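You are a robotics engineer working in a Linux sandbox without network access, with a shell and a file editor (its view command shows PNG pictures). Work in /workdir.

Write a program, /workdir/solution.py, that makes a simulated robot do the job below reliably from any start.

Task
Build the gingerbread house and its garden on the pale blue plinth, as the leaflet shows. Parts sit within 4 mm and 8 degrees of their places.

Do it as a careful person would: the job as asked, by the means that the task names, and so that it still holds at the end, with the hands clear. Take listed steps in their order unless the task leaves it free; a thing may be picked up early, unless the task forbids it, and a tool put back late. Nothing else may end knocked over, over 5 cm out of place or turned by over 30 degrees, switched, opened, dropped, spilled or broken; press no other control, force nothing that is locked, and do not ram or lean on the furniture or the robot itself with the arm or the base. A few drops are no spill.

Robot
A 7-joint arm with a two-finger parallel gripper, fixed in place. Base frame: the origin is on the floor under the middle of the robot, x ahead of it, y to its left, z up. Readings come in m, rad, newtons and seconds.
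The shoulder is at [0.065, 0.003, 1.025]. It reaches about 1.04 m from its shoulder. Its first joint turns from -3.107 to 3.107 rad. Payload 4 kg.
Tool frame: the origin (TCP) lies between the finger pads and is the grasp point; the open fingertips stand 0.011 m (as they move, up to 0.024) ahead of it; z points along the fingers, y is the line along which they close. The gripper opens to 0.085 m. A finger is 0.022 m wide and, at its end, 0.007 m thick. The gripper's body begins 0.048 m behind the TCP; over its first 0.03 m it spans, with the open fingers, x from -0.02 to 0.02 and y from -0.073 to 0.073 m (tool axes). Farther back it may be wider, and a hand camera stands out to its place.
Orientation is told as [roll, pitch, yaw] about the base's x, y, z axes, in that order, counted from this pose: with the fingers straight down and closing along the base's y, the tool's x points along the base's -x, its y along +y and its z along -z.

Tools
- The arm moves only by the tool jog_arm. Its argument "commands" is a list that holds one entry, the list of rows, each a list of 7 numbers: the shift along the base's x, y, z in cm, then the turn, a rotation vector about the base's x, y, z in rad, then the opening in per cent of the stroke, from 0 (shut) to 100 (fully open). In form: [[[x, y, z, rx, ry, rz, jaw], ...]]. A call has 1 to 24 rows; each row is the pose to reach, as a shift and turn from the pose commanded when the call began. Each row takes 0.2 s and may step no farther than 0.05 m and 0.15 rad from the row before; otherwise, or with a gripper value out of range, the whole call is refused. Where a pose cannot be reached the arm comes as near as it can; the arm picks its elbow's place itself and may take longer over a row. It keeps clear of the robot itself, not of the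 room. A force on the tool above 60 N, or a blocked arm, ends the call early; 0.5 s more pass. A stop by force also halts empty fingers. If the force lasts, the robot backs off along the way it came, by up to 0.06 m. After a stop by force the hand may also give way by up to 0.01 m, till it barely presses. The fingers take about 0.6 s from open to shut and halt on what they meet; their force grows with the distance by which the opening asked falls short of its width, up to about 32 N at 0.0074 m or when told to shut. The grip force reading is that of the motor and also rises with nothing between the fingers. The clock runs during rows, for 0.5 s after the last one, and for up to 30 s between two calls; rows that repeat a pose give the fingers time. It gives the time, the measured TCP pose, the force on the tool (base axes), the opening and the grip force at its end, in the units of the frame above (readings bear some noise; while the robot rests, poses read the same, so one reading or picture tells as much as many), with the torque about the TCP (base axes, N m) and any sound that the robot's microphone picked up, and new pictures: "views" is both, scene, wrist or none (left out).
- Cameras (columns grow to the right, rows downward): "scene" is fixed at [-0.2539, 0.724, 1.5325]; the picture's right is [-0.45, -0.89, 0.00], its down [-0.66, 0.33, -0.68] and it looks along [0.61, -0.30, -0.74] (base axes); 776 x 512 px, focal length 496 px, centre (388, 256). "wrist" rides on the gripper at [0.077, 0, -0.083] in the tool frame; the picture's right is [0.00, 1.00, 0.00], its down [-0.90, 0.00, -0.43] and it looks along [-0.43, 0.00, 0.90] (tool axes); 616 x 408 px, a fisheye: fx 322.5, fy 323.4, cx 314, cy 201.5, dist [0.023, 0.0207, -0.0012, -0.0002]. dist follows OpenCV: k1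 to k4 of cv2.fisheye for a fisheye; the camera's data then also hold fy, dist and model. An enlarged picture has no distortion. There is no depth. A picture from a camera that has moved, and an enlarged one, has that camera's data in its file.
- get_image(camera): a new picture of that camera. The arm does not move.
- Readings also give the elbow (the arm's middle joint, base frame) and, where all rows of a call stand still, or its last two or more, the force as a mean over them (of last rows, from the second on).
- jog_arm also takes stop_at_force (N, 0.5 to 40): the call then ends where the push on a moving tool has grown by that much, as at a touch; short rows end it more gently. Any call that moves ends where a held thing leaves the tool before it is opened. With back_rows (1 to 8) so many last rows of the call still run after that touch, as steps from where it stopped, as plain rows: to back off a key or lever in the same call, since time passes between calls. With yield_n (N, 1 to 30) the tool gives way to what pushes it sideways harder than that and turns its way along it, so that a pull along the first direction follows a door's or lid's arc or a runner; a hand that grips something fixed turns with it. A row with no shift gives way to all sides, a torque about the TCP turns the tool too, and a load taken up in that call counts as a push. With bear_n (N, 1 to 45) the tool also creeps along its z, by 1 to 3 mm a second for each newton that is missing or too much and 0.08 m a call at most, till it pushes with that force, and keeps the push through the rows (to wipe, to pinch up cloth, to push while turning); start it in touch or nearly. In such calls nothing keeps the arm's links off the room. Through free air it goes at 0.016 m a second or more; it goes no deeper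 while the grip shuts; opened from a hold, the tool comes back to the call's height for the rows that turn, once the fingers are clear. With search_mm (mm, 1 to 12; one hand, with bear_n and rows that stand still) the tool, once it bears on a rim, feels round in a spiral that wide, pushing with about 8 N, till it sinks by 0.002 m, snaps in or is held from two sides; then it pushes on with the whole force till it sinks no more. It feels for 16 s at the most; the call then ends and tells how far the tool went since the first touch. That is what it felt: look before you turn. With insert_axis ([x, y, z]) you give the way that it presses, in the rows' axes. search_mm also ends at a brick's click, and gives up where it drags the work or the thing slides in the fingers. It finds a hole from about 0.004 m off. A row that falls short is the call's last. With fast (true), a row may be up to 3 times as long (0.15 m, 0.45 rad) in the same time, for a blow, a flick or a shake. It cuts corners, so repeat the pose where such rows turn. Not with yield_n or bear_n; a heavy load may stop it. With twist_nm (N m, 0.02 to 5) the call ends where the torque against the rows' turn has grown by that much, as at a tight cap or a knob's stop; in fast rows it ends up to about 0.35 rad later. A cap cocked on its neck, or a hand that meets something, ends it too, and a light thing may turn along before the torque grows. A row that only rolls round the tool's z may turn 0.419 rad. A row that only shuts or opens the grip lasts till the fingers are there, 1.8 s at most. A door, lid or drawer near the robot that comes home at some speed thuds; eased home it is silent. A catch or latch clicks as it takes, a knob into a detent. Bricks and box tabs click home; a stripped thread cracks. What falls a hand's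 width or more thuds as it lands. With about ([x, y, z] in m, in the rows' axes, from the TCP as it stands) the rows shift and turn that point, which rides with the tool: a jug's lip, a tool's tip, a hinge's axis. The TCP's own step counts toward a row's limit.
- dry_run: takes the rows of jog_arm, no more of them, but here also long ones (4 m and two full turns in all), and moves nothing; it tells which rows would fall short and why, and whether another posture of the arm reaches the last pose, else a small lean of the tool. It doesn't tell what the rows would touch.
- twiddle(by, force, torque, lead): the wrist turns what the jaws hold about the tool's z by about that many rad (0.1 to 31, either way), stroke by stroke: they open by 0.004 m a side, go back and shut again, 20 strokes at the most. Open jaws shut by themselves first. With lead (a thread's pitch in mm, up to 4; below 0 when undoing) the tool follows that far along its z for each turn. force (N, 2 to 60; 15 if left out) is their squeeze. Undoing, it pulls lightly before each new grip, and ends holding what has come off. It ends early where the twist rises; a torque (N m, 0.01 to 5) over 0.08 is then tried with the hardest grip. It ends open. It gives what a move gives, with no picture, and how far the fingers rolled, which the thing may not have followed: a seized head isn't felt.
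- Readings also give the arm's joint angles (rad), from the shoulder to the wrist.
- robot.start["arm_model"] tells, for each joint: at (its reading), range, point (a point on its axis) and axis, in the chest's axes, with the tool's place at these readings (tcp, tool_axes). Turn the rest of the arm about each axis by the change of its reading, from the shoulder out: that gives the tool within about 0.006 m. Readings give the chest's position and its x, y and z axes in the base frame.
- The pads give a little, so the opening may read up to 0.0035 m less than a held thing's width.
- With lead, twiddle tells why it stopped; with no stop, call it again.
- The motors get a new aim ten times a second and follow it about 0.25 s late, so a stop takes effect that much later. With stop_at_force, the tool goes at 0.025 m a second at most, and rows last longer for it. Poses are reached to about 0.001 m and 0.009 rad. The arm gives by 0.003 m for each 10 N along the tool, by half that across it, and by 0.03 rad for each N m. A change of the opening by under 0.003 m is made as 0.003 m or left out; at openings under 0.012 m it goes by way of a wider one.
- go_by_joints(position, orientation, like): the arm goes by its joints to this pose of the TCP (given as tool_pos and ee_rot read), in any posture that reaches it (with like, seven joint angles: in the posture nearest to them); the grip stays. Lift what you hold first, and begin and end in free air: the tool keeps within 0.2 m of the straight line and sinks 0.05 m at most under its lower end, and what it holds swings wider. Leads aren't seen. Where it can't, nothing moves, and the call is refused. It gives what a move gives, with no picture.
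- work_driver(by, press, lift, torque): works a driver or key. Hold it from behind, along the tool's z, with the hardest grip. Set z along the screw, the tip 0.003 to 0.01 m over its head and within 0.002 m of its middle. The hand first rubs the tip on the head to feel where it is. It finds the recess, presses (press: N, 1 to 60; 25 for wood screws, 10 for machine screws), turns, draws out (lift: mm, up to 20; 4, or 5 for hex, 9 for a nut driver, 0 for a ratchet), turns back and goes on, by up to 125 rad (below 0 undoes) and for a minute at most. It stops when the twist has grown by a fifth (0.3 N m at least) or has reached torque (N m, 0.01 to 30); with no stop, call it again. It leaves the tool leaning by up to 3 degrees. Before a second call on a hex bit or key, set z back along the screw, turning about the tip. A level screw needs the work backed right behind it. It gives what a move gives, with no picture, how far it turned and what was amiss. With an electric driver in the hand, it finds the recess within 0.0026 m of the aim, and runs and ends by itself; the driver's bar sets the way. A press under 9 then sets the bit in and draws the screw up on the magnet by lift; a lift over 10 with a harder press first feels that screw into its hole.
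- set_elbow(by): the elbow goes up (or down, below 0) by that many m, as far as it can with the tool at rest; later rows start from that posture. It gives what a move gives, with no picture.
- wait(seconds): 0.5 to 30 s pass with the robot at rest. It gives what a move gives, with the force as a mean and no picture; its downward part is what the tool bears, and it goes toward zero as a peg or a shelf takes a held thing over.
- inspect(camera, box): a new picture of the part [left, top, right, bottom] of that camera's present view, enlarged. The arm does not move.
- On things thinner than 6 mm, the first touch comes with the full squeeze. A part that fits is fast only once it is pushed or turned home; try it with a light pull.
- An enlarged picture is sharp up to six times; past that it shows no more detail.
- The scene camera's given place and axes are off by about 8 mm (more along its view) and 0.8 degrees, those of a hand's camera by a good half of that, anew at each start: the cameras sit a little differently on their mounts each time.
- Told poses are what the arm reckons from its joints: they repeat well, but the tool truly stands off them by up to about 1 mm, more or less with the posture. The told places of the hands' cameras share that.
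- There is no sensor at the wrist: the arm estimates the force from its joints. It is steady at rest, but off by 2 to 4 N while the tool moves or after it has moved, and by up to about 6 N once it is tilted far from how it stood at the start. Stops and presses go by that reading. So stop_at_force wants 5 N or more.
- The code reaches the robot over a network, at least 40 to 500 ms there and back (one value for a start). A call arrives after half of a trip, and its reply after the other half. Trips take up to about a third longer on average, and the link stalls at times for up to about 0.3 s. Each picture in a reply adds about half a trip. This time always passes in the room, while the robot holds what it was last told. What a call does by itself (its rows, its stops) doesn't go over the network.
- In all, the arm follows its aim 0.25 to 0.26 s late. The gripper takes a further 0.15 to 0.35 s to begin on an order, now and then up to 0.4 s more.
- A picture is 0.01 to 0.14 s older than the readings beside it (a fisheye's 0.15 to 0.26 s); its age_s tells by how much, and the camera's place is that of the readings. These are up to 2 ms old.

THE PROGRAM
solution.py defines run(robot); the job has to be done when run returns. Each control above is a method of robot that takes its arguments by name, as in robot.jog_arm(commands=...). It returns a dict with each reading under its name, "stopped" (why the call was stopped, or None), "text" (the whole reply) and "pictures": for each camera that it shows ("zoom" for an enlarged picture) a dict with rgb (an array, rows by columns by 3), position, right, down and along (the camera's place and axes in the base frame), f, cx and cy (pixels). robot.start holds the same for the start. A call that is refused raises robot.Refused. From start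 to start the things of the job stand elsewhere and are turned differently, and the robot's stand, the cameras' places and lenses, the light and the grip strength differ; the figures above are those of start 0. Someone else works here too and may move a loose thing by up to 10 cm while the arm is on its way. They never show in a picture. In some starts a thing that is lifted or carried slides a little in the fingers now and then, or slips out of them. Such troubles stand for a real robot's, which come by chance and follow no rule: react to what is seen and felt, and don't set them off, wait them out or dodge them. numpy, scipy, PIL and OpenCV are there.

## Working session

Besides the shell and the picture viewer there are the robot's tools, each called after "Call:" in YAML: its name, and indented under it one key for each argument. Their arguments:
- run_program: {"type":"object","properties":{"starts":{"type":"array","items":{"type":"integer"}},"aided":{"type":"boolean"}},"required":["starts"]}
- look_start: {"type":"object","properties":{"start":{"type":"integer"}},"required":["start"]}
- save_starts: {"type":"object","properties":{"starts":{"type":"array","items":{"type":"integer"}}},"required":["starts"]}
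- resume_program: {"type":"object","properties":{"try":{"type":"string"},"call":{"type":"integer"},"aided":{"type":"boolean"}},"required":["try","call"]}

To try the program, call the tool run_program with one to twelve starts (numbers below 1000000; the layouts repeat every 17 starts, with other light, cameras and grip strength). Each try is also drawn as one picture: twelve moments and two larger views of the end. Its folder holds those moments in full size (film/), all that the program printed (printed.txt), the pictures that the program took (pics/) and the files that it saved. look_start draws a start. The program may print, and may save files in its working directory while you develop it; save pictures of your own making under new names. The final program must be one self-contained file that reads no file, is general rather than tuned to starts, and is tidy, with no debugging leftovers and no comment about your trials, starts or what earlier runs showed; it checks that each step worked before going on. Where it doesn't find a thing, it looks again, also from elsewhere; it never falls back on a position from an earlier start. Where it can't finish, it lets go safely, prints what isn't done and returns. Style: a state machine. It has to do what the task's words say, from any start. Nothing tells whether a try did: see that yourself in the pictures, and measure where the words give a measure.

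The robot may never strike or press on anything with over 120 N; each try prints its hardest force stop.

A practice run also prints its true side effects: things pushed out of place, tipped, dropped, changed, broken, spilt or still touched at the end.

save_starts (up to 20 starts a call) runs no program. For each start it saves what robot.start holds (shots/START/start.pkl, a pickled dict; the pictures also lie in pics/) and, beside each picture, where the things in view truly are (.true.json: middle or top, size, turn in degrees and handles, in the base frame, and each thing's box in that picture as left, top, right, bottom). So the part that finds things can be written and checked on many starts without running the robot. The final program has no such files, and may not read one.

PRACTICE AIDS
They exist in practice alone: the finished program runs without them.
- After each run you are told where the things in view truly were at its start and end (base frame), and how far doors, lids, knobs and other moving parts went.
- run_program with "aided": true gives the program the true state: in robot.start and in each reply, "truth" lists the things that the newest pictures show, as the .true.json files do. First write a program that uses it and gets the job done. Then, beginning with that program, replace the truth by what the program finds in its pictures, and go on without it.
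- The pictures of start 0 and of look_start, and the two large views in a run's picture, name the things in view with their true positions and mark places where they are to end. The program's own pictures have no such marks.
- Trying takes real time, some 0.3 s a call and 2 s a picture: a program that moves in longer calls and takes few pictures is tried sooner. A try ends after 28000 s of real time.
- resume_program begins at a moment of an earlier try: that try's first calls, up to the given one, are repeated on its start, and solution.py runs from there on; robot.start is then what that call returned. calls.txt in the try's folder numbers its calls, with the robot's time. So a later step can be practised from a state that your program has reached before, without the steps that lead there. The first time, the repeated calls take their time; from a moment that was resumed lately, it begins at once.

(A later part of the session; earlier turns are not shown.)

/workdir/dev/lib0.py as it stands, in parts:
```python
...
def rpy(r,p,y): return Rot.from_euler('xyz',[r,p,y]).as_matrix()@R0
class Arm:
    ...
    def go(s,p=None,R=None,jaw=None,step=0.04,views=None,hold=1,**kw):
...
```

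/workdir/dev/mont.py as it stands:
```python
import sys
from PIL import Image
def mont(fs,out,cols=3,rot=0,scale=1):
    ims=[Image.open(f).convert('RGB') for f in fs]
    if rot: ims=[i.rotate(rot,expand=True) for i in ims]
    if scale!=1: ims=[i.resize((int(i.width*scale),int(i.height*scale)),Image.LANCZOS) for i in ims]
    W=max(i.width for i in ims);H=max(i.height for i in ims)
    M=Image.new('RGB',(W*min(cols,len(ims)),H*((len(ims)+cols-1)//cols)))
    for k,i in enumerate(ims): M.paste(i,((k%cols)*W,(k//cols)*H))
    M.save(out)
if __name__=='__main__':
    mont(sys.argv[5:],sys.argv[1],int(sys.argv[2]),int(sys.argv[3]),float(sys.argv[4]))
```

View /workdir/pics/m.png

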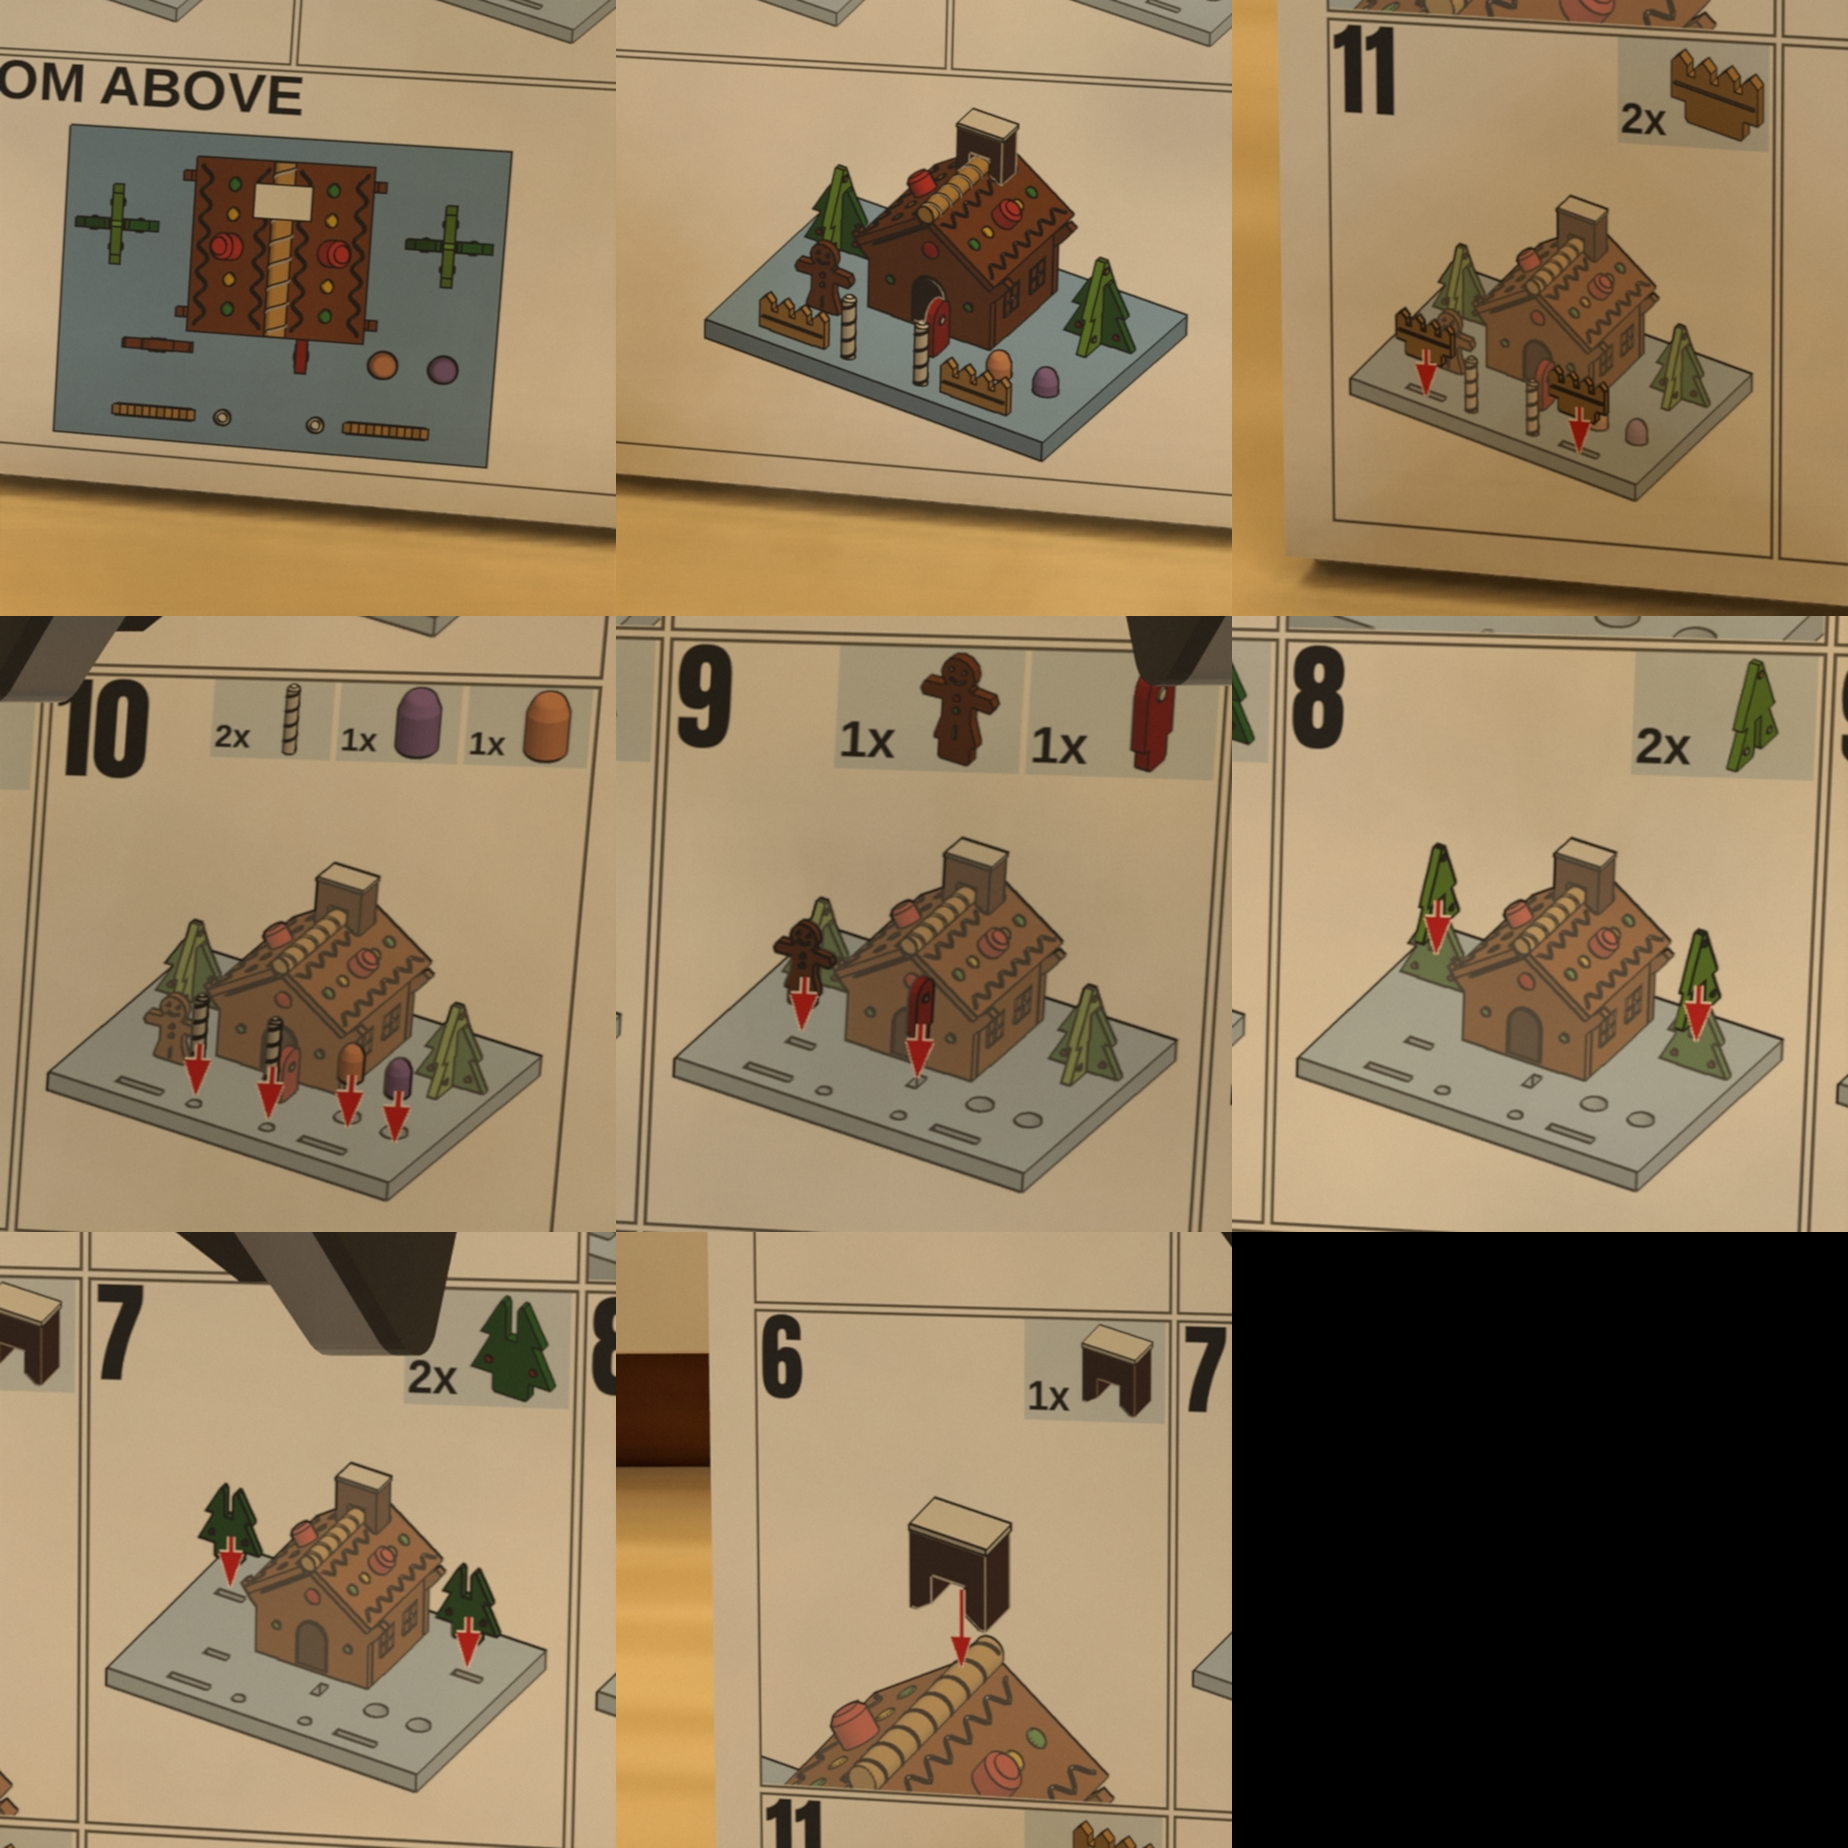

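View /workdir/pics/m2.png

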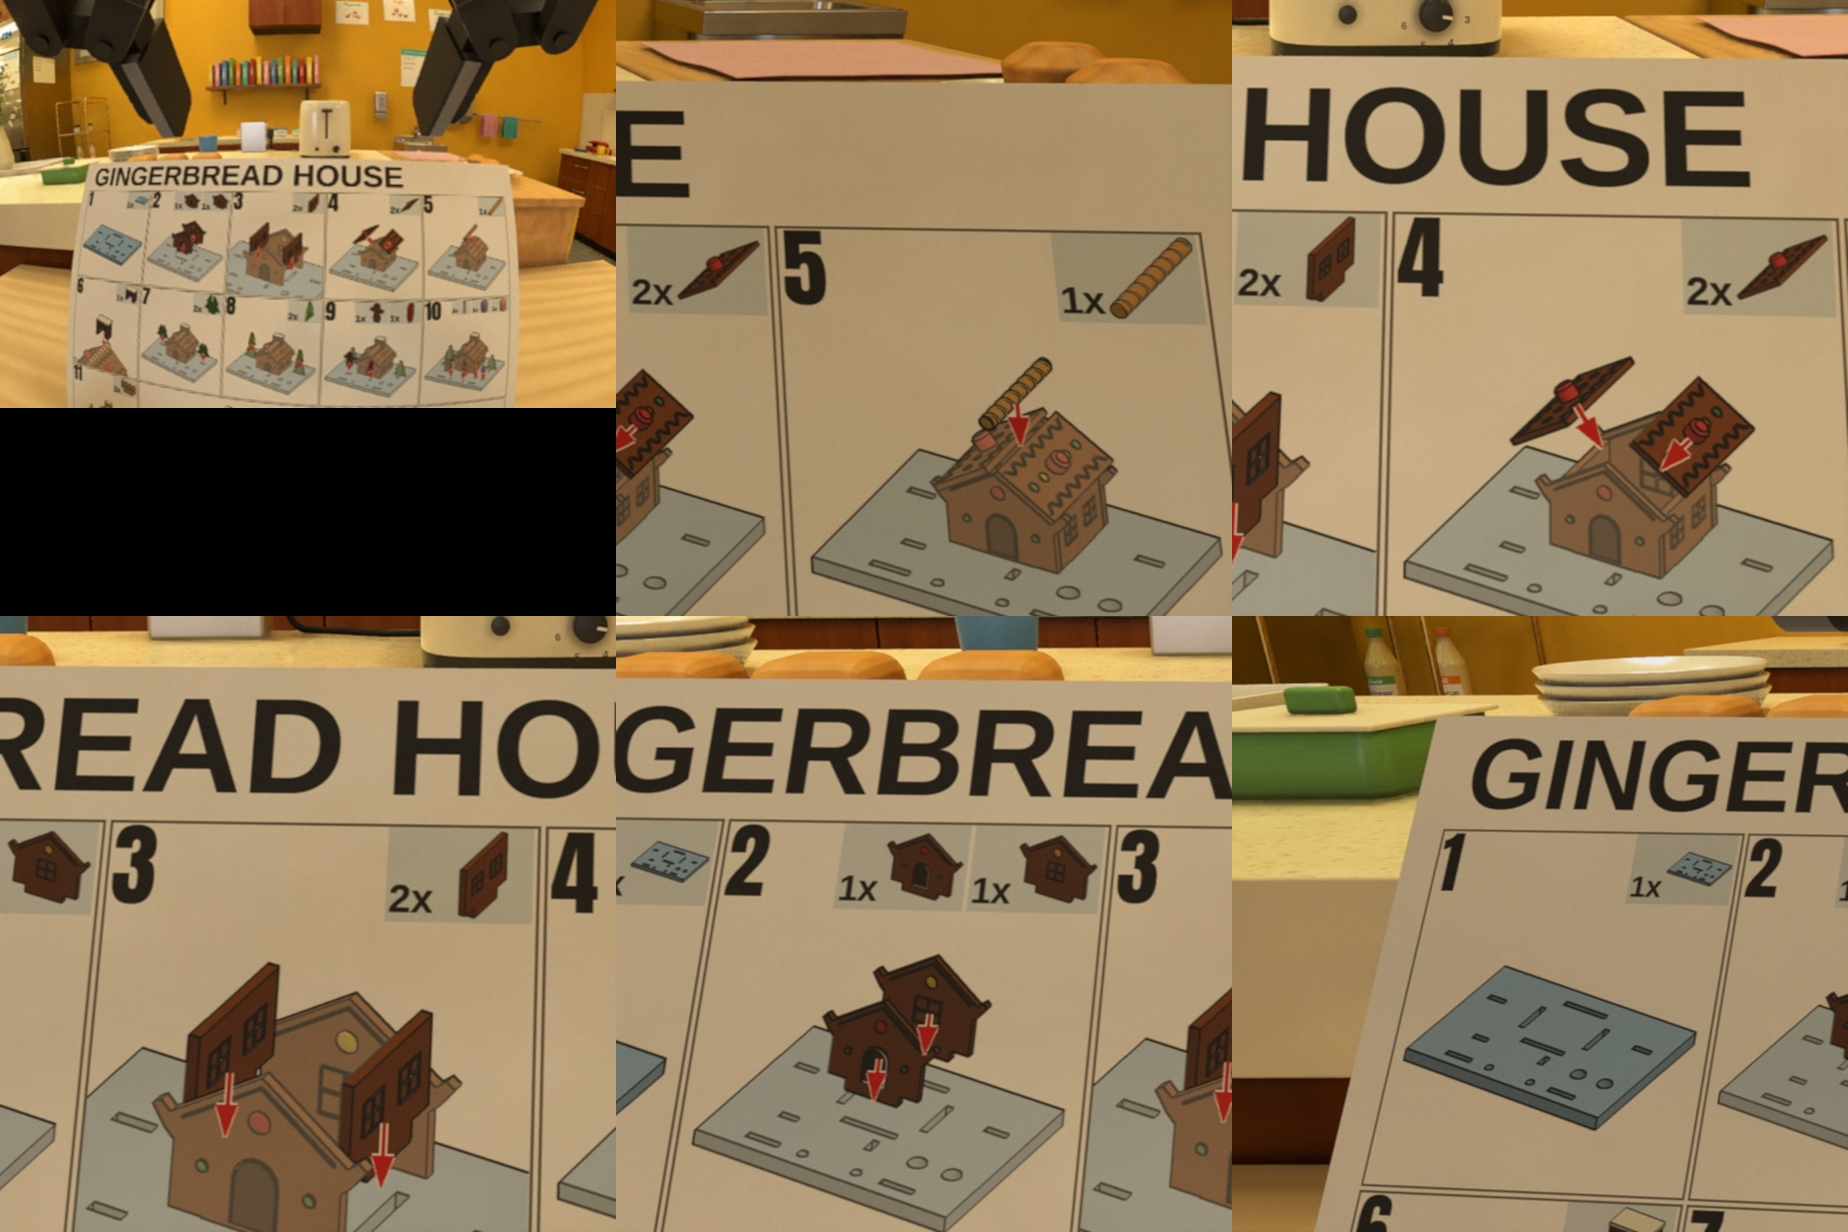

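```bash
cd /workdir; cat >> dev/lib0.py <<'EOF'
CAMP=np.array([0.077,0,-0.083])
def fish(cam,P):
    X=np.array([cam['right'],cam['down'],cam['along']])@(np.array(P)-cam['position'])
    r=np.hypot(X[0],X[1]);t=np.arctan2(r,X[2]);k=cam['dist']
    td=t*(1+k[0]*t**2+k[1]*t**4+k[2]*t**6+k[3]*t**8)
    return np.array([cam['cx']+cam['f']*td*X[0]/r,cam['cy']+cam['fy']*td*X[1]/r])
def view(a,target,dist,yaw,tilt,halfs,off=0.17):
    """camera looks at target from dist, ray tilted by tilt from vertical; target 'off' rad above the axis"""
    Rz=Rot.from_euler('z',yaw).as_matrix()
    R=rpy(0,0.444-tilt-off,yaw)
    c=np.array(target)-dist*(Rz@np.array([math.sin(tilt),0,-math.cos(tilt)]))
    p=c-R@CAMP
    r=a.go(p,R,hold=2)
    print('view',target,p.round(3),r['tool_pos'],r['joint angles'])
    cam=dict(a.r.start['pictures']['wrist']); Rt=rpy(*r['ee_rot'])
    cam['position']=np.array(r['tool_pos'])+Rt@CAMP
    cam['right']=Rt@[0,1,0];cam['down']=Rt@[-0.9025,0,-0.4308];cam['along']=Rt@[-0.4308,0,0.9025]
    for h in halfs:
        T=target
        if isinstance(h,tuple): T,h=h
        u=fish(cam,T); s=cam['f']*math.atan(h/np.linalg.norm(np.array(T)-cam['position']))
        b=[max(0,u[0]-s),max(0,u[1]-s),min(616,u[0]+s),min(408,u[1]+s)]
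        a.r.inspect(camera='wrist',box=[int(x) for x in b])
EOF
cat dev/lib0.py > solution.py; cat >> solution.py <<'EOF'
def run(robot):
    a=Arm(robot)
    C=[0.5,0.12,0.742]
    for yaw,tilt,d in [(0,0,0.36),(0,0.4,0.33),(1.2,0.3,0.33),(2.4,0.3,0.36),(1.2,0,0.4),(-0.0,0.1,0.42),(-1.2,0.3,0.33)]:
        view(a,C,d,yaw,tilt,[0.15])
EOF
```

```text
(no output)
```

Call:
run_program:
  starts: [12]

```text
start 12: the program ran to its end; ended at 21 s after 14 calls; force stops 0; side effects: none; picture: runs/006_start12/film.png
truly, at the start (base frame, m): candy stick middle [0.39, 0.5, 0.76], turned -90.0 degrees; window gable middle [0.6, 0.355, 0.781], turned -90.0 degrees; side wall middle [0.6, 0.48, 0.762], turned -90.0 degrees; side wall middle [0.555, 0.48, 0.762], turned -90.0 degrees; chocolate chimney middle [0.351, -0.233, 0.745], turned -90.0 degrees; door gable middle [0.555, 0.355, 0.781], turned -90.0 degrees; dark tree half middle [0.51, 0.49, 0.76], turned -90.0 degrees; dark tree half middle [0.51, 0.405, 0.76], turned -90.0 degrees; biscuit door middle [0.51, 0.32, 0.755], turned -90.0 degrees; gingerbread figure middle [0.465, 0.32, 0.763], turned -90.0 degrees; wafer fence middle [0.465, 0.49, 0.749], turned -90.0 degrees; wafer fence middle [0.465, 0.405, 0.749], turned -90.0 degrees; light tree half middle [0.38, -0.08, 0.759], turned -90.0 degrees; roof panel middle [0.605, -0.122, 0.736], turned -50.0 degrees; gumdrop middle [0.32, 0.455, 0.734], turned -80.0 degrees; light tree half middle [0.38, -0.165, 0.759], turned -90.0 degrees
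truly, at the end (base frame, m): candy stick middle [0.39, 0.5, 0.76], turned -90.0 degrees; window gable middle [0.6, 0.355, 0.781], turned -90.0 degrees; side wall middle [0.6, 0.48, 0.762], turned -90.0 degrees; side wall middle [0.555, 0.48, 0.762], turned -90.0 degrees; chocolate chimney middle [0.351, -0.233, 0.745], turned -90.0 degrees; door gable middle [0.555, 0.355, 0.781], turned -90.0 degrees; dark tree half middle [0.51, 0.49, 0.76], turned -90.0 degrees; dark tree half middle [0.51, 0.405, 0.76], turned -90.0 degrees; biscuit door middle [0.51, 0.32, 0.755], turned -90.0 degrees; gingerbread figure middle [0.465, 0.32, 0.763], turned -90.0 degrees; wafer fence middle [0.465, 0.49, 0.749], turned -90.0 degrees; wafer fence middle [0.465, 0.405, 0.749], turned -90.0 degrees; light tree half middle [0.38, -0.08, 0.759], turned -90.0 degrees; roof panel middle [0.605, -0.122, 0.736], turned -50.0 degrees; gumdrop middle [0.32, 0.455, 0.734], turned -80.0 degrees; light tree half middle [0.38, -0.165, 0.759], turned -90.0 degrees
view [0.5, 0.12, 0.742] [0.552 0.12  1.001] [0.5518, 0.1199, 1.0011] [-0.136, 0.862, -0.888, 0.965, 0.483, 1.782, 2.567]
view [0.5, 0.12, 0.742] [0.458 0.12  0.973] [0.4585, 0.1203, 0.973] [-0.489, 0.494, -1.166, 1.803, 0.599, 1.093, 2.262]
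view [0.5, 0.12, 0.742] [0.493 0.103 0.976] [0.4934, 0.1031, 0.9762] [-0.452, 1.237, -1.967, 1.599, 1.204, 1.906, 3.058]
view [0.5, 0.12, 0.742] [0.52  0.102 1.005] [0.4933, 0.1036, 0.9777] [-0.393, 1.335, -2.103, 1.597, 1.288, 2.051, 3.061]
view [0.5, 0.12, 0.742] [0.519 0.168 1.041] [0.4913, 0.1705, 1.0141] [-0.038, 0.834, -1.234, 1.246, 0.846, 1.836, 2.149]
view [0.5, 0.12, 0.742] [0.52  0.12  1.065] [0.493, 0.1217, 1.0378] [-0.262, 0.703, -1.063, 1.223, 0.496, 1.698, 1.299]
view [0.5, 0.12, 0.742] [0.493 0.137 0.976] [0.4662, 0.1391, 0.9485] [-0.161, 0.511, -0.745, 1.663, 0.38, 1.147, 0.11]
```

```bash
cd /workdir; d=$(ls -d runs/*/|tail -1); ls $d/pics/*.png; python3 dev/mont.py pics/m.png 4 0 0.6 $(ls $d/pics/*zoom.png)
```

```text
runs/006_start12//pics/000_scene.png
runs/006_start12//pics/000_wrist.png
runs/006_start12//pics/002_zoom.png
runs/006_start12//pics/004_zoom.png
runs/006_start12//pics/007_zoom.png
runs/006_start12//pics/009_zoom.png
runs/006_start12//pics/012_zoom.png
runs/006_start12//pics/014_zoom.png
runs/006_start12//pics/017_zoom.png
```

View /workdir/pics/m.png

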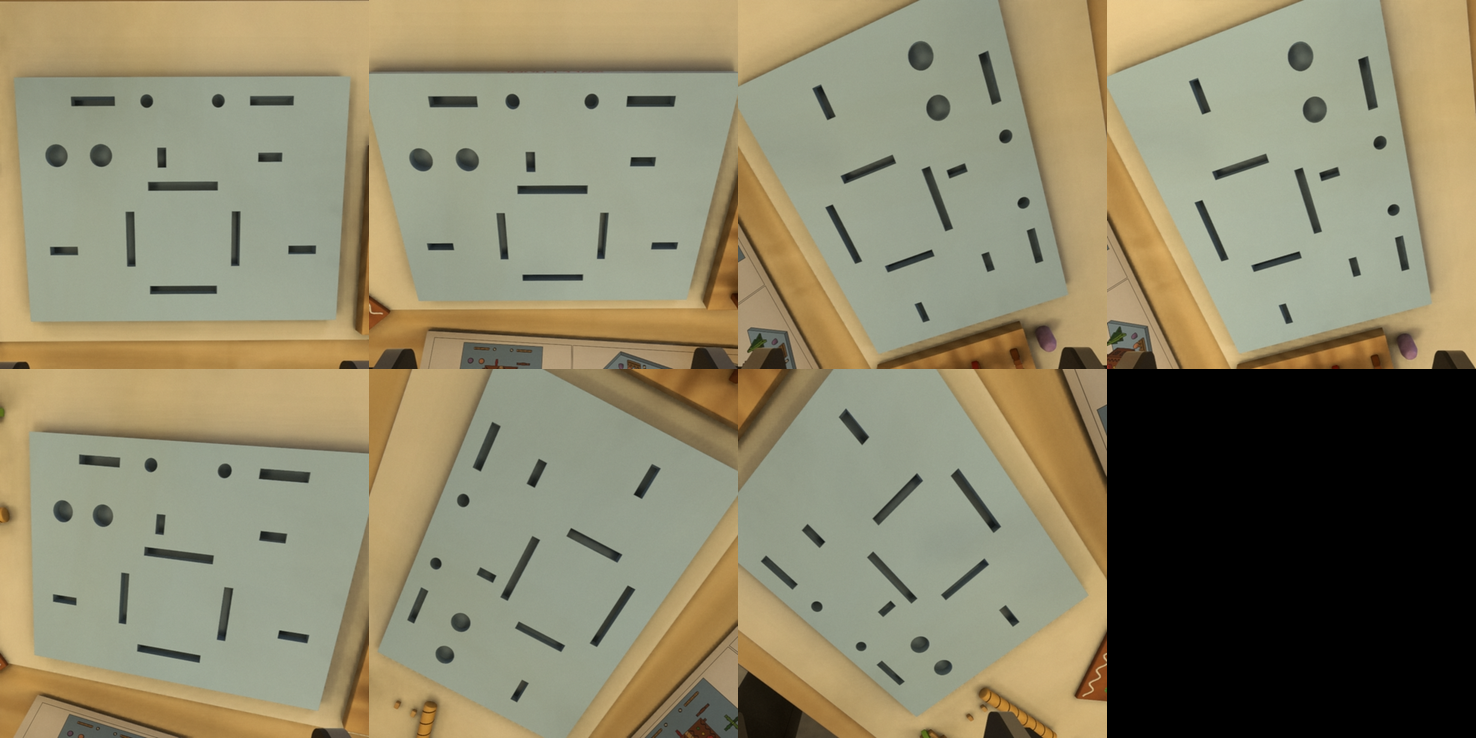

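```bash
cd /workdir; cat > dev/vis0.py <<'EOF'
import json,glob,numpy as np,cv2
from scipy.spatial.transform import Rotation as Rot
from scipy.ndimage import map_coordinates
from scipy.optimize import least_squares
def load(f):
    c=json.load(open(f.replace('.png','.json')))
    c['rgb']=cv2.imread(f)[:,:,::-1].copy()
    A=np.array([c['right'],c['down'],c['along']]);u,s,vt=np.linalg.svd(A);c['A']=u@vt;c['p']=np.array(c['position'])
    return c
def corr(c,h):
    d=dict(c);d['p']=c['p']+c['A'].T@h[:3];d['A']=Rot.from_rotvec(h[3:6]).as_matrix()@c['A'];return d
def proj(c,P):
    X=(np.asarray(P)-c['p'])@c['A'].T
    return np.stack([c['cx']-.5+c['f']*X[...,0]/X[...,2],c['cy']-.5+c['f']*X[...,1]/X[...,2]],-1)
def ray(c,u):
    u=np.asarray(u,float)
    return np.stack([(u[...,0]+.5-c['cx'])/c['f'],(u[...,1]+.5-c['cy'])/c['f'],np.ones(u.shape[:-1])],-1)@c['A']
def onplane(c,u,z,ax=2):
    d=ray(c,u);return c['p']+d*((z-c['p'][ax])/d[...,ax])[...,None]
def ortho(c,o,ex,ey,w,h,res):
    xs=(np.arange(int(w/res))+.5)*res-w/2;ys=(np.arange(int(h/res))+.5)*res-h/2
    P=np.array(o)+xs[None,:,None]*np.array(ex)+ys[:,None,None]*np.array(ey)
    u=proj(c,P).astype(np.float32)
    return cv2.remap(c['rgb'],u[...,0],u[...,1],cv2.INTER_CUBIC)
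EOF
cat > dev/t1.py <<'EOF'
from vis0 import *
cs=[load(f) for f in sorted(glob.glob('../runs/006_start12/pics/*zoom.png'))]
c=cs[0]
g=cv2.GaussianBlur(c['rgb'].astype(np.float32).mean(2),(0,0),.7)
n,l,st,ce=cv2.connectedComponentsWithStats((g<125).astype(np.uint8))
for i in range(1,n):
    if 100<st[i,4]<3000:
        ys,xs=np.nonzero(l==i);P=onplane(c,np.c_[xs,ys],0.742)
        print((1000*(P.min(0)+P.max(0))/2)[:2].round(1),(1000*np.ptp(P,axis=0))[:2].round(1))
print(onplane(c,np.array([[15,76],[350,75],[336,320],[31,321]])/.6,0.742))
print(c['rgb'][300,300],c['rgb'][310,200],c['rgb'][50,300])
EOF
cd dev; python3 t1.py
```

```text
[338.8 115.5] [  1.1 292. ]
[416.9  88.1] [11.1 10.8]
[416.9 149.1] [10.6 11.2]
[416.7  42.4] [ 8.3 38. ]
[417.  194.8] [ 7.8 37.4]
[461.4   8.5] [19.2 19.4]
[461.5  47.6] [19.2 19.4]
[463.4 100.3] [16.7  8. ]
[463.5 194.8] [ 8.1 21.3]
[488.  118.7] [ 7.9 61.4]
[535.   71.4] [49.8  8.2]
[534.5 166.1] [49.2  8.2]
[544.7 226.5] [ 8.2 25.3]
[545.1  10.7] [ 7.2 25.6]
[581.8 118.9] [ 7.9 61.9]
[635.1 276. ] [10.7 35.6]
[639.2  83.6] [ 17.2 278.1]
[654.8 278.9] [ 8.5 32.6]
[654.5 -42. ] [ 7.3 28.7]
[655.6 144.9] [ 6.1 20.6]
[[ 0.39649738 -0.02247992  0.742     ]
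 [ 0.39670333  0.25962386  0.742     ]
 [ 0.61055101  0.26085828  0.742     ]
 [ 0.61069863 -0.02357357  0.742     ]]
[155 163 143] [154 161 141] [194 168 117]
```

```bash
cd /workdir/dev; cat > t2.py <<'EOF'
from vis0 import *
import sys,pickle
cs=[load(f) for f in sorted(glob.glob('../runs/006_start12/pics/*zoom.png'))]
names=['fenceL','fenceR','door','fig','gabF','gabB','wallL','wallR','treeL','treeR','outline','candyL','candyR','gumO','gumP']
G=np.array([[-86.5,76,7.5,37],[-86.5,-76,7.5,37],[-40,-18.4,16.5,7.5],[-40,76,7.5,21],[-15.5,0,7.5,61],[78,0,7.5,61],[31,47,49,7.5],[31,-47,49,7.5],[41,107.5,7.5,25],[41,-107.5,7.5,25],[0,0,212,280],
[-86.5,30.5,11,11],[-86.5,-30.5,11,11],[-42,-71,19,19],[-42,-110,19,19]])/1000
def pts(G):
    P=[];N=[];I=[]
    for i,(x,y,a,b) in enumerate(G):
        if i>10:
            t=np.arange(24)*np.pi/12;n=np.c_[np.cos(t),np.sin(t)];P.append([x,y]+n*a/2);N.append(n);I+= [i]*24
        else:
            for ax in (0,1):
                for s in(-1,1):
                    L=(b,a)[ax];m=NN[i][ax];t=np.linspace(-1,1,m)*(L/2-0.002)
                    p=np.zeros((m,2));p[:,ax]=s*(a,b)[ax]/2;p[:,1-ax]=t;n=np.zeros((m,2));n[:,ax]=s
                    P.append(p+[x,y]);N.append(n*(-1 if i==10 else 1));I+=[i]*m
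    P=np.vstack(P);N=np.vstack(N);return np.c_[P,0*P[:,0]],np.c_[N,0*N[:,0]],np.array(I)
NN=[[max(4,min(30,int(b/0.002))),max(4,min(30,int(a/0.002)))] for x,y,a,b in G]
def unpack(x):
    h=x[:6];T=x[6:9];R=Rot.from_rotvec(x[9:12]).as_matrix();g=x[12:12+G.size].reshape(-1,4);e=x[12+G.size:].reshape(-1,6);return h,T,R,g,e
x=np.r_[np.zeros(6),0.5036,0.1187,0.742,0,0,0,G.ravel(),np.zeros(6*len(cs))]
def blobs(c):
    g=cv2.GaussianBlur(c['rgb'].astype(np.float32).mean(2),(0,0),.7)
    n,l,st,ce=cv2.connectedComponentsWithStats((g<120).astype(np.uint8))
    return ce[(st[:,4]>100)&(st[:,4]<4000)]
B=[blobs(c) for c in cs]
for it in range(3):
    h,T,R,g,e=unpack(x);C=np.c_[np.delete(G,10,0)[:,:2],np.zeros(14)]
    obs=[]
    for c,b in zip(cs,B):
        u=proj(corr(c,h),C@R.T+T);D=np.linalg.norm(u[:,None]-b[None],axis=2);obs.append((b[D.argmin(1)],D.min(1)<25/(it+1)))
    def f(y):
        R=Rot.from_rotvec(y[9:12]).as_matrix()
        return np.concatenate([((proj(corr(c,y[:6]),C@R.T+y[6:9])-o)[m]).ravel() for c,(o,m) in zip(cs,obs)])
    s=least_squares(f,x[:12],loss='soft_l1',x_scale=1e-3);x[:12]=s.x;print(s.x.round(4),np.std(s.fun))
for it in range(5):
    h,T,R,g,e=unpack(x);P,N,I=pts(g);obs=[]
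    for c,ee in zip(cs,e):
        cc=corr(corr(c,h),ee);u=proj(cc,P@R.T+T);n=proj(cc,(P+N*1e-4)@R.T+T)-u
        t=proj(cc,(P+np.cross([0,0,1],N)*1e-4)@R.T+T)-u;t/=np.linalg.norm(t,axis=1)[:,None]
        n=n-t*(n*t).sum(1)[:,None];n/=np.linalg.norm(n,axis=1)[:,None]
        im=c['rgb'].astype(np.float32);s=np.arange(-4,4.01,.25)
        q=u[:,None]+s[None,:,None]*n[:,None]
        V=np.stack([map_coordinates(im[...,k],[q[...,1],q[...,0]],order=1,cval=np.nan) for k in range(3)],-1)
        v=np.where((I==10)[:,None],V[...,2]-V[...,0]*.5,V.mean(2))
        d=v[:,4:]-v[:,:-4];ss=s[2:-2];k=np.nan_to_num(d,nan=-1).argmax(1);dm=d[np.arange(len(k)),k]
        w=np.clip(d-0.5*dm[:,None],0,None)*(abs(ss[None]-ss[k][:,None])<2);o=(w*ss).sum(1)/(w.sum(1)+1e-9)
        m=np.isfinite(d).all(1)&(dm>8)&(abs(o)<3)
        obs.append((u+o[:,None]*n,n,m))
    def f(y):
        h,T,R,g,e=unpack(y);P,N,I=pts(g);W=P@R.T+T
        r=[(((proj(corr(corr(c,h),ee),W)-o)*n).sum(1)[m])/.15 for c,ee,(o,n,m) in zip(cs,e,obs)]
        return np.concatenate(r+[(e/([3e-4]*3+[7e-4]*3)).ravel(),g[10,:2]*1e6,[(g[0,0]-g[1,0]+g[8,0]-g[9,0])*1e6],(g[11:,2]-g[11:,3])*1e5])
    s=least_squares(f,x,loss='soft_l1',x_scale=1e-3,max_nfev=15);x=s.x
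    print(it,np.median(abs(s.fun)),len(s.fun))
h,T,R,g,e=unpack(x)
print('h',h.round(4),'T',T.round(5),x[9:12].round(4));print((e*1000).round(2))
for n,a in zip(names,g):print(n,(a*1000).round(2))
EOF
python3 t2.py 2>&1 | grep -v Warn
```

```text
[-8.000e-04 -3.000e-03  1.700e-03 -2.100e-03 -5.100e-03 -2.500e-03
  5.004e-01  1.203e-01  7.413e-01  2.000e-04  3.500e-03 -8.000e-04] 0.7211759196554409
[-8.000e-04 -3.000e-03  1.700e-03 -2.100e-03 -5.100e-03 -2.500e-03
  5.004e-01  1.203e-01  7.413e-01  2.000e-04  3.500e-03 -8.000e-04] 0.7211759196554409
[-8.000e-04 -3.000e-03  1.700e-03 -2.100e-03 -5.100e-03 -2.500e-03
  5.004e-01  1.203e-01  7.413e-01  2.000e-04  3.500e-03 -8.000e-04] 0.7211759196554409
0 0.5043439891263846 4434
1 0.4064214101135889 4637
2 0.3712515142644952 4631
3 0.3596518927501198 4638
4 0.36086159616284014 4637
h [-0.0007 -0.0036  0.0052 -0.0021 -0.0054 -0.0026] T [0.50051 0.12022 0.74307] [ 0.0005 -0.0024 -0.0007]
[[ 0.    0.02 -0.06 -0.41 -0.32 -0.2 ]
 [-0.05 -0.01  0.24  0.05  0.11  0.16]
 [-0.04  0.13 -0.02  0.07 -0.2   0.4 ]
 [ 0.05 -0.1   0.01  0.33 -0.2   0.42]
 [-0.01 -0.14 -0.12 -0.04  0.61 -0.19]
 [ 0.15  0.04  0.03 -0.05  0.18 -0.24]
 [-0.08  0.06 -0.05  0.02 -0.06 -0.28]]
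fenceL [-85.78  74.91   7.46  36.4 ]
fenceR [-85.8  -74.86   7.51  36.43]
door [-39.88 -17.96  16.41   7.46]
fig [-39.87  74.9    7.45  20.35]
gabF [-1.592e+01  4.000e-02  7.470e+00  6.034e+01]
gabB [7.593e+01 3.000e-02 7.430e+00 6.033e+01]
wallL [30.03 46.46 48.38  7.45]
wallR [ 30.04 -46.42  48.4    7.48]
treeL [ 40.01 105.86   7.46  24.4 ]
treeR [  40.03 -105.82    7.41   24.46]
outline [  0.    -0.   209.57 279.39]
candyL [-85.81  29.96  10.59  10.59]
candyR [-85.81 -29.95  10.6   10.6 ]
gumO [-41.88 -69.87  18.82  18.82]
gumP [ -41.88 -107.83   18.85   18.85]
```

```bash
cd /workdir; cat dev/lib0.py > solution.py; cat >> solution.py <<'EOF'
def sz(robot,P,h):
    c=robot.start['pictures']['scene'];X=np.array([c['right'],c['down'],c['along']])@(np.array(P)-c['position'])
    u=np.array([c['cx'],c['cy']])+c['f']*X[:2]/X[2];s=c['f']*h/X[2]
    robot.inspect(camera='scene',box=[int(max(0,u[0]-s*1.5)),int(max(0,u[1]-s)),int(min(776,u[0]+s*1.5)),int(min(512,u[1]+s))])
def run(robot):
    a=Arm(robot)
    a.go([0.45,0.15,0.9],rpy(0,0,-0.85),jaw=8,hold=5); sz(robot,[0.45,0.15,0.98],0.12)
    a.go([0.45,0.15,0.9],rpy(0,0,-0.85-1.57),jaw=8,hold=5); sz(robot,[0.45,0.15,0.98],0.12)
    a.go([0.45,0.3,1.0],rpy(0,0,0),jaw=100)
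    view(a,[0.555,0.355,0.79],0.30,0,0.75,[0.075,([0.465,0.32,0.765],0.04),([0.51,0.405,0.765],0.04),([0.465,0.405,0.755],0.04),([0.555,0.48,0.77],0.05)])
    view(a,[0.53,0.41,0.745],0.36,0,0.0,[0.14])
    view(a,[0.39,0.46,0.76],0.28,0,0.5,[0.07])
    a.go([0.45,0.1,1.0],rpy(0,0,0))
    view(a,[0.38,-0.12,0.76],0.26,-0.3,0.6,[([0.38,-0.08,0.76],0.045),([0.38,-0.165,0.76],0.045),([0.351,-0.233,0.745],0.03)])
    view(a,[0.42,-0.12,0.73],0.3,0,0.0,[0.1,([0.351,-0.233,0.745],0.03)])
    view(a,[0.605,-0.122,0.732],0.25,0,0.0,[0.075])
    view(a,[0.605,-0.122,0.732],0.25,-0.87,0.9,[0.07])
EOF
```

```text
(no output)
```

Call:
run_program:
  starts: [12]

```text
start 12: the program ran to its end; ended at 44 s after 27 calls; force stops 0; side effects: none; picture: runs/007_start12/film.png
truly, at the start (base frame, m): candy stick middle [0.39, 0.5, 0.76], turned -90.0 degrees; window gable middle [0.6, 0.355, 0.781], turned -90.0 degrees; side wall middle [0.6, 0.48, 0.762], turned -90.0 degrees; side wall middle [0.555, 0.48, 0.762], turned -90.0 degrees; chocolate chimney middle [0.351, -0.233, 0.745], turned -90.0 degrees; door gable middle [0.555, 0.355, 0.781], turned -90.0 degrees; dark tree half middle [0.51, 0.49, 0.76], turned -90.0 degrees; dark tree half middle [0.51, 0.405, 0.76], turned -90.0 degrees; biscuit door middle [0.51, 0.32, 0.755], turned -90.0 degrees; gingerbread figure middle [0.465, 0.32, 0.763], turned -90.0 degrees; wafer fence middle [0.465, 0.49, 0.749], turned -90.0 degrees; wafer fence middle [0.465, 0.405, 0.749], turned -90.0 degrees; light tree half middle [0.38, -0.08, 0.759], turned -90.0 degrees; roof panel middle [0.605, -0.122, 0.736], turned -50.0 degrees; gumdrop middle [0.32, 0.455, 0.734], turned -80.0 degrees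; light tree half middle [0.38, -0.165, 0.759], turned -90.0 degrees
truly, at the end (base frame, m): candy stick middle [0.39, 0.5, 0.76], turned -90.0 degrees; window gable middle [0.6, 0.355, 0.781], turned -90.0 degrees; side wall middle [0.6, 0.48, 0.762], turned -90.0 degrees; side wall middle [0.555, 0.48, 0.762], turned -90.0 degrees; chocolate chimney middle [0.351, -0.233, 0.745], turned -90.0 degrees; door gable middle [0.555, 0.355, 0.781], turned -90.0 degrees; dark tree half middle [0.51, 0.49, 0.76], turned -90.0 degrees; dark tree half middle [0.51, 0.405, 0.76], turned -90.0 degrees; biscuit door middle [0.51, 0.32, 0.755], turned -90.0 degrees; gingerbread figure middle [0.465, 0.32, 0.763], turned -90.0 degrees; wafer fence middle [0.465, 0.49, 0.749], turned -90.0 degrees; wafer fence middle [0.465, 0.405, 0.749], turned -90.0 degrees; light tree half middle [0.38, -0.08, 0.759], turned -90.0 degrees; roof panel middle [0.605, -0.122, 0.736], turned -50.0 degrees; gumdrop middle [0.32, 0.455, 0.734], turned -80.0 degrees; light tree half middle [0.38, -0.165, 0.759], turned -90.0 degrees
view [0.555, 0.355, 0.79] [0.457 0.355 0.971] [0.4567, 0.3549, 0.9705] [0.464, 0.52, -0.721, 1.688, 0.929, 1.018, 1.564]
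view [0.53, 0.41, 0.745] [0.582 0.41  1.004] [0.5617, 0.4011, 0.9982] [0.6, 1.162, -0.801, 0.101, 0.667, 2.021, 2.424]
view [0.39, 0.46, 0.76] [0.349 0.46  0.942] [0.3298, 0.4508, 0.9362] [0.771, 0.637, -0.73, 1.576, 0.843, 1.145, 1.36]
view [0.38, -0.12, 0.76] [ 0.335 -0.106  0.921] [0.3215, -0.1055, 0.9189] [-2.005, 0.428, -1.883, 2.532, 1.038, 0.518, 2.175]
view [0.42, -0.12, 0.73] [ 0.472 -0.12   0.929] [0.4585, -0.1192, 0.9286] [-0.929, 0.836, -1.23, 1.592, 0.73, 1.461, 2.744]
view [0.605, -0.122, 0.732] [ 0.657 -0.122  0.881] [0.6436, -0.1213, 0.8803] [-0.499, 1.145, -1.028, 0.841, 0.853, 1.665, 2.957]
view [0.605, -0.122, 0.732] [ 0.55  -0.057  0.865] [0.5373, -0.0569, 0.8648] [0.276, 0.56, 0.0, 2.142, 1.461, 0.649, 0.703]
```

```bash
cd /workdir; d=$(ls -d runs/*/|tail -1); ls $d/pics/*zoom.png | xargs -n1 basename | tr '\n' ' '; python3 dev/mont.py pics/m.png 2 0 1 $(ls $d/pics/*zoom.png|head -2); python3 dev/mont.py pics/m2.png 5 180 0.6 $(ls $d/pics/*zoom.png|tail -n +3)
```

```text
002_zoom.png 005_zoom.png 009_zoom.png 010_zoom.png 011_zoom.png 012_zoom.png 013_zoom.png 016_zoom.png 018_zoom.png 022_zoom.png 023_zoom.png 024_zoom.png 027_zoom.png 028_zoom.png 030_zoom.png 033_zoom.png 
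```

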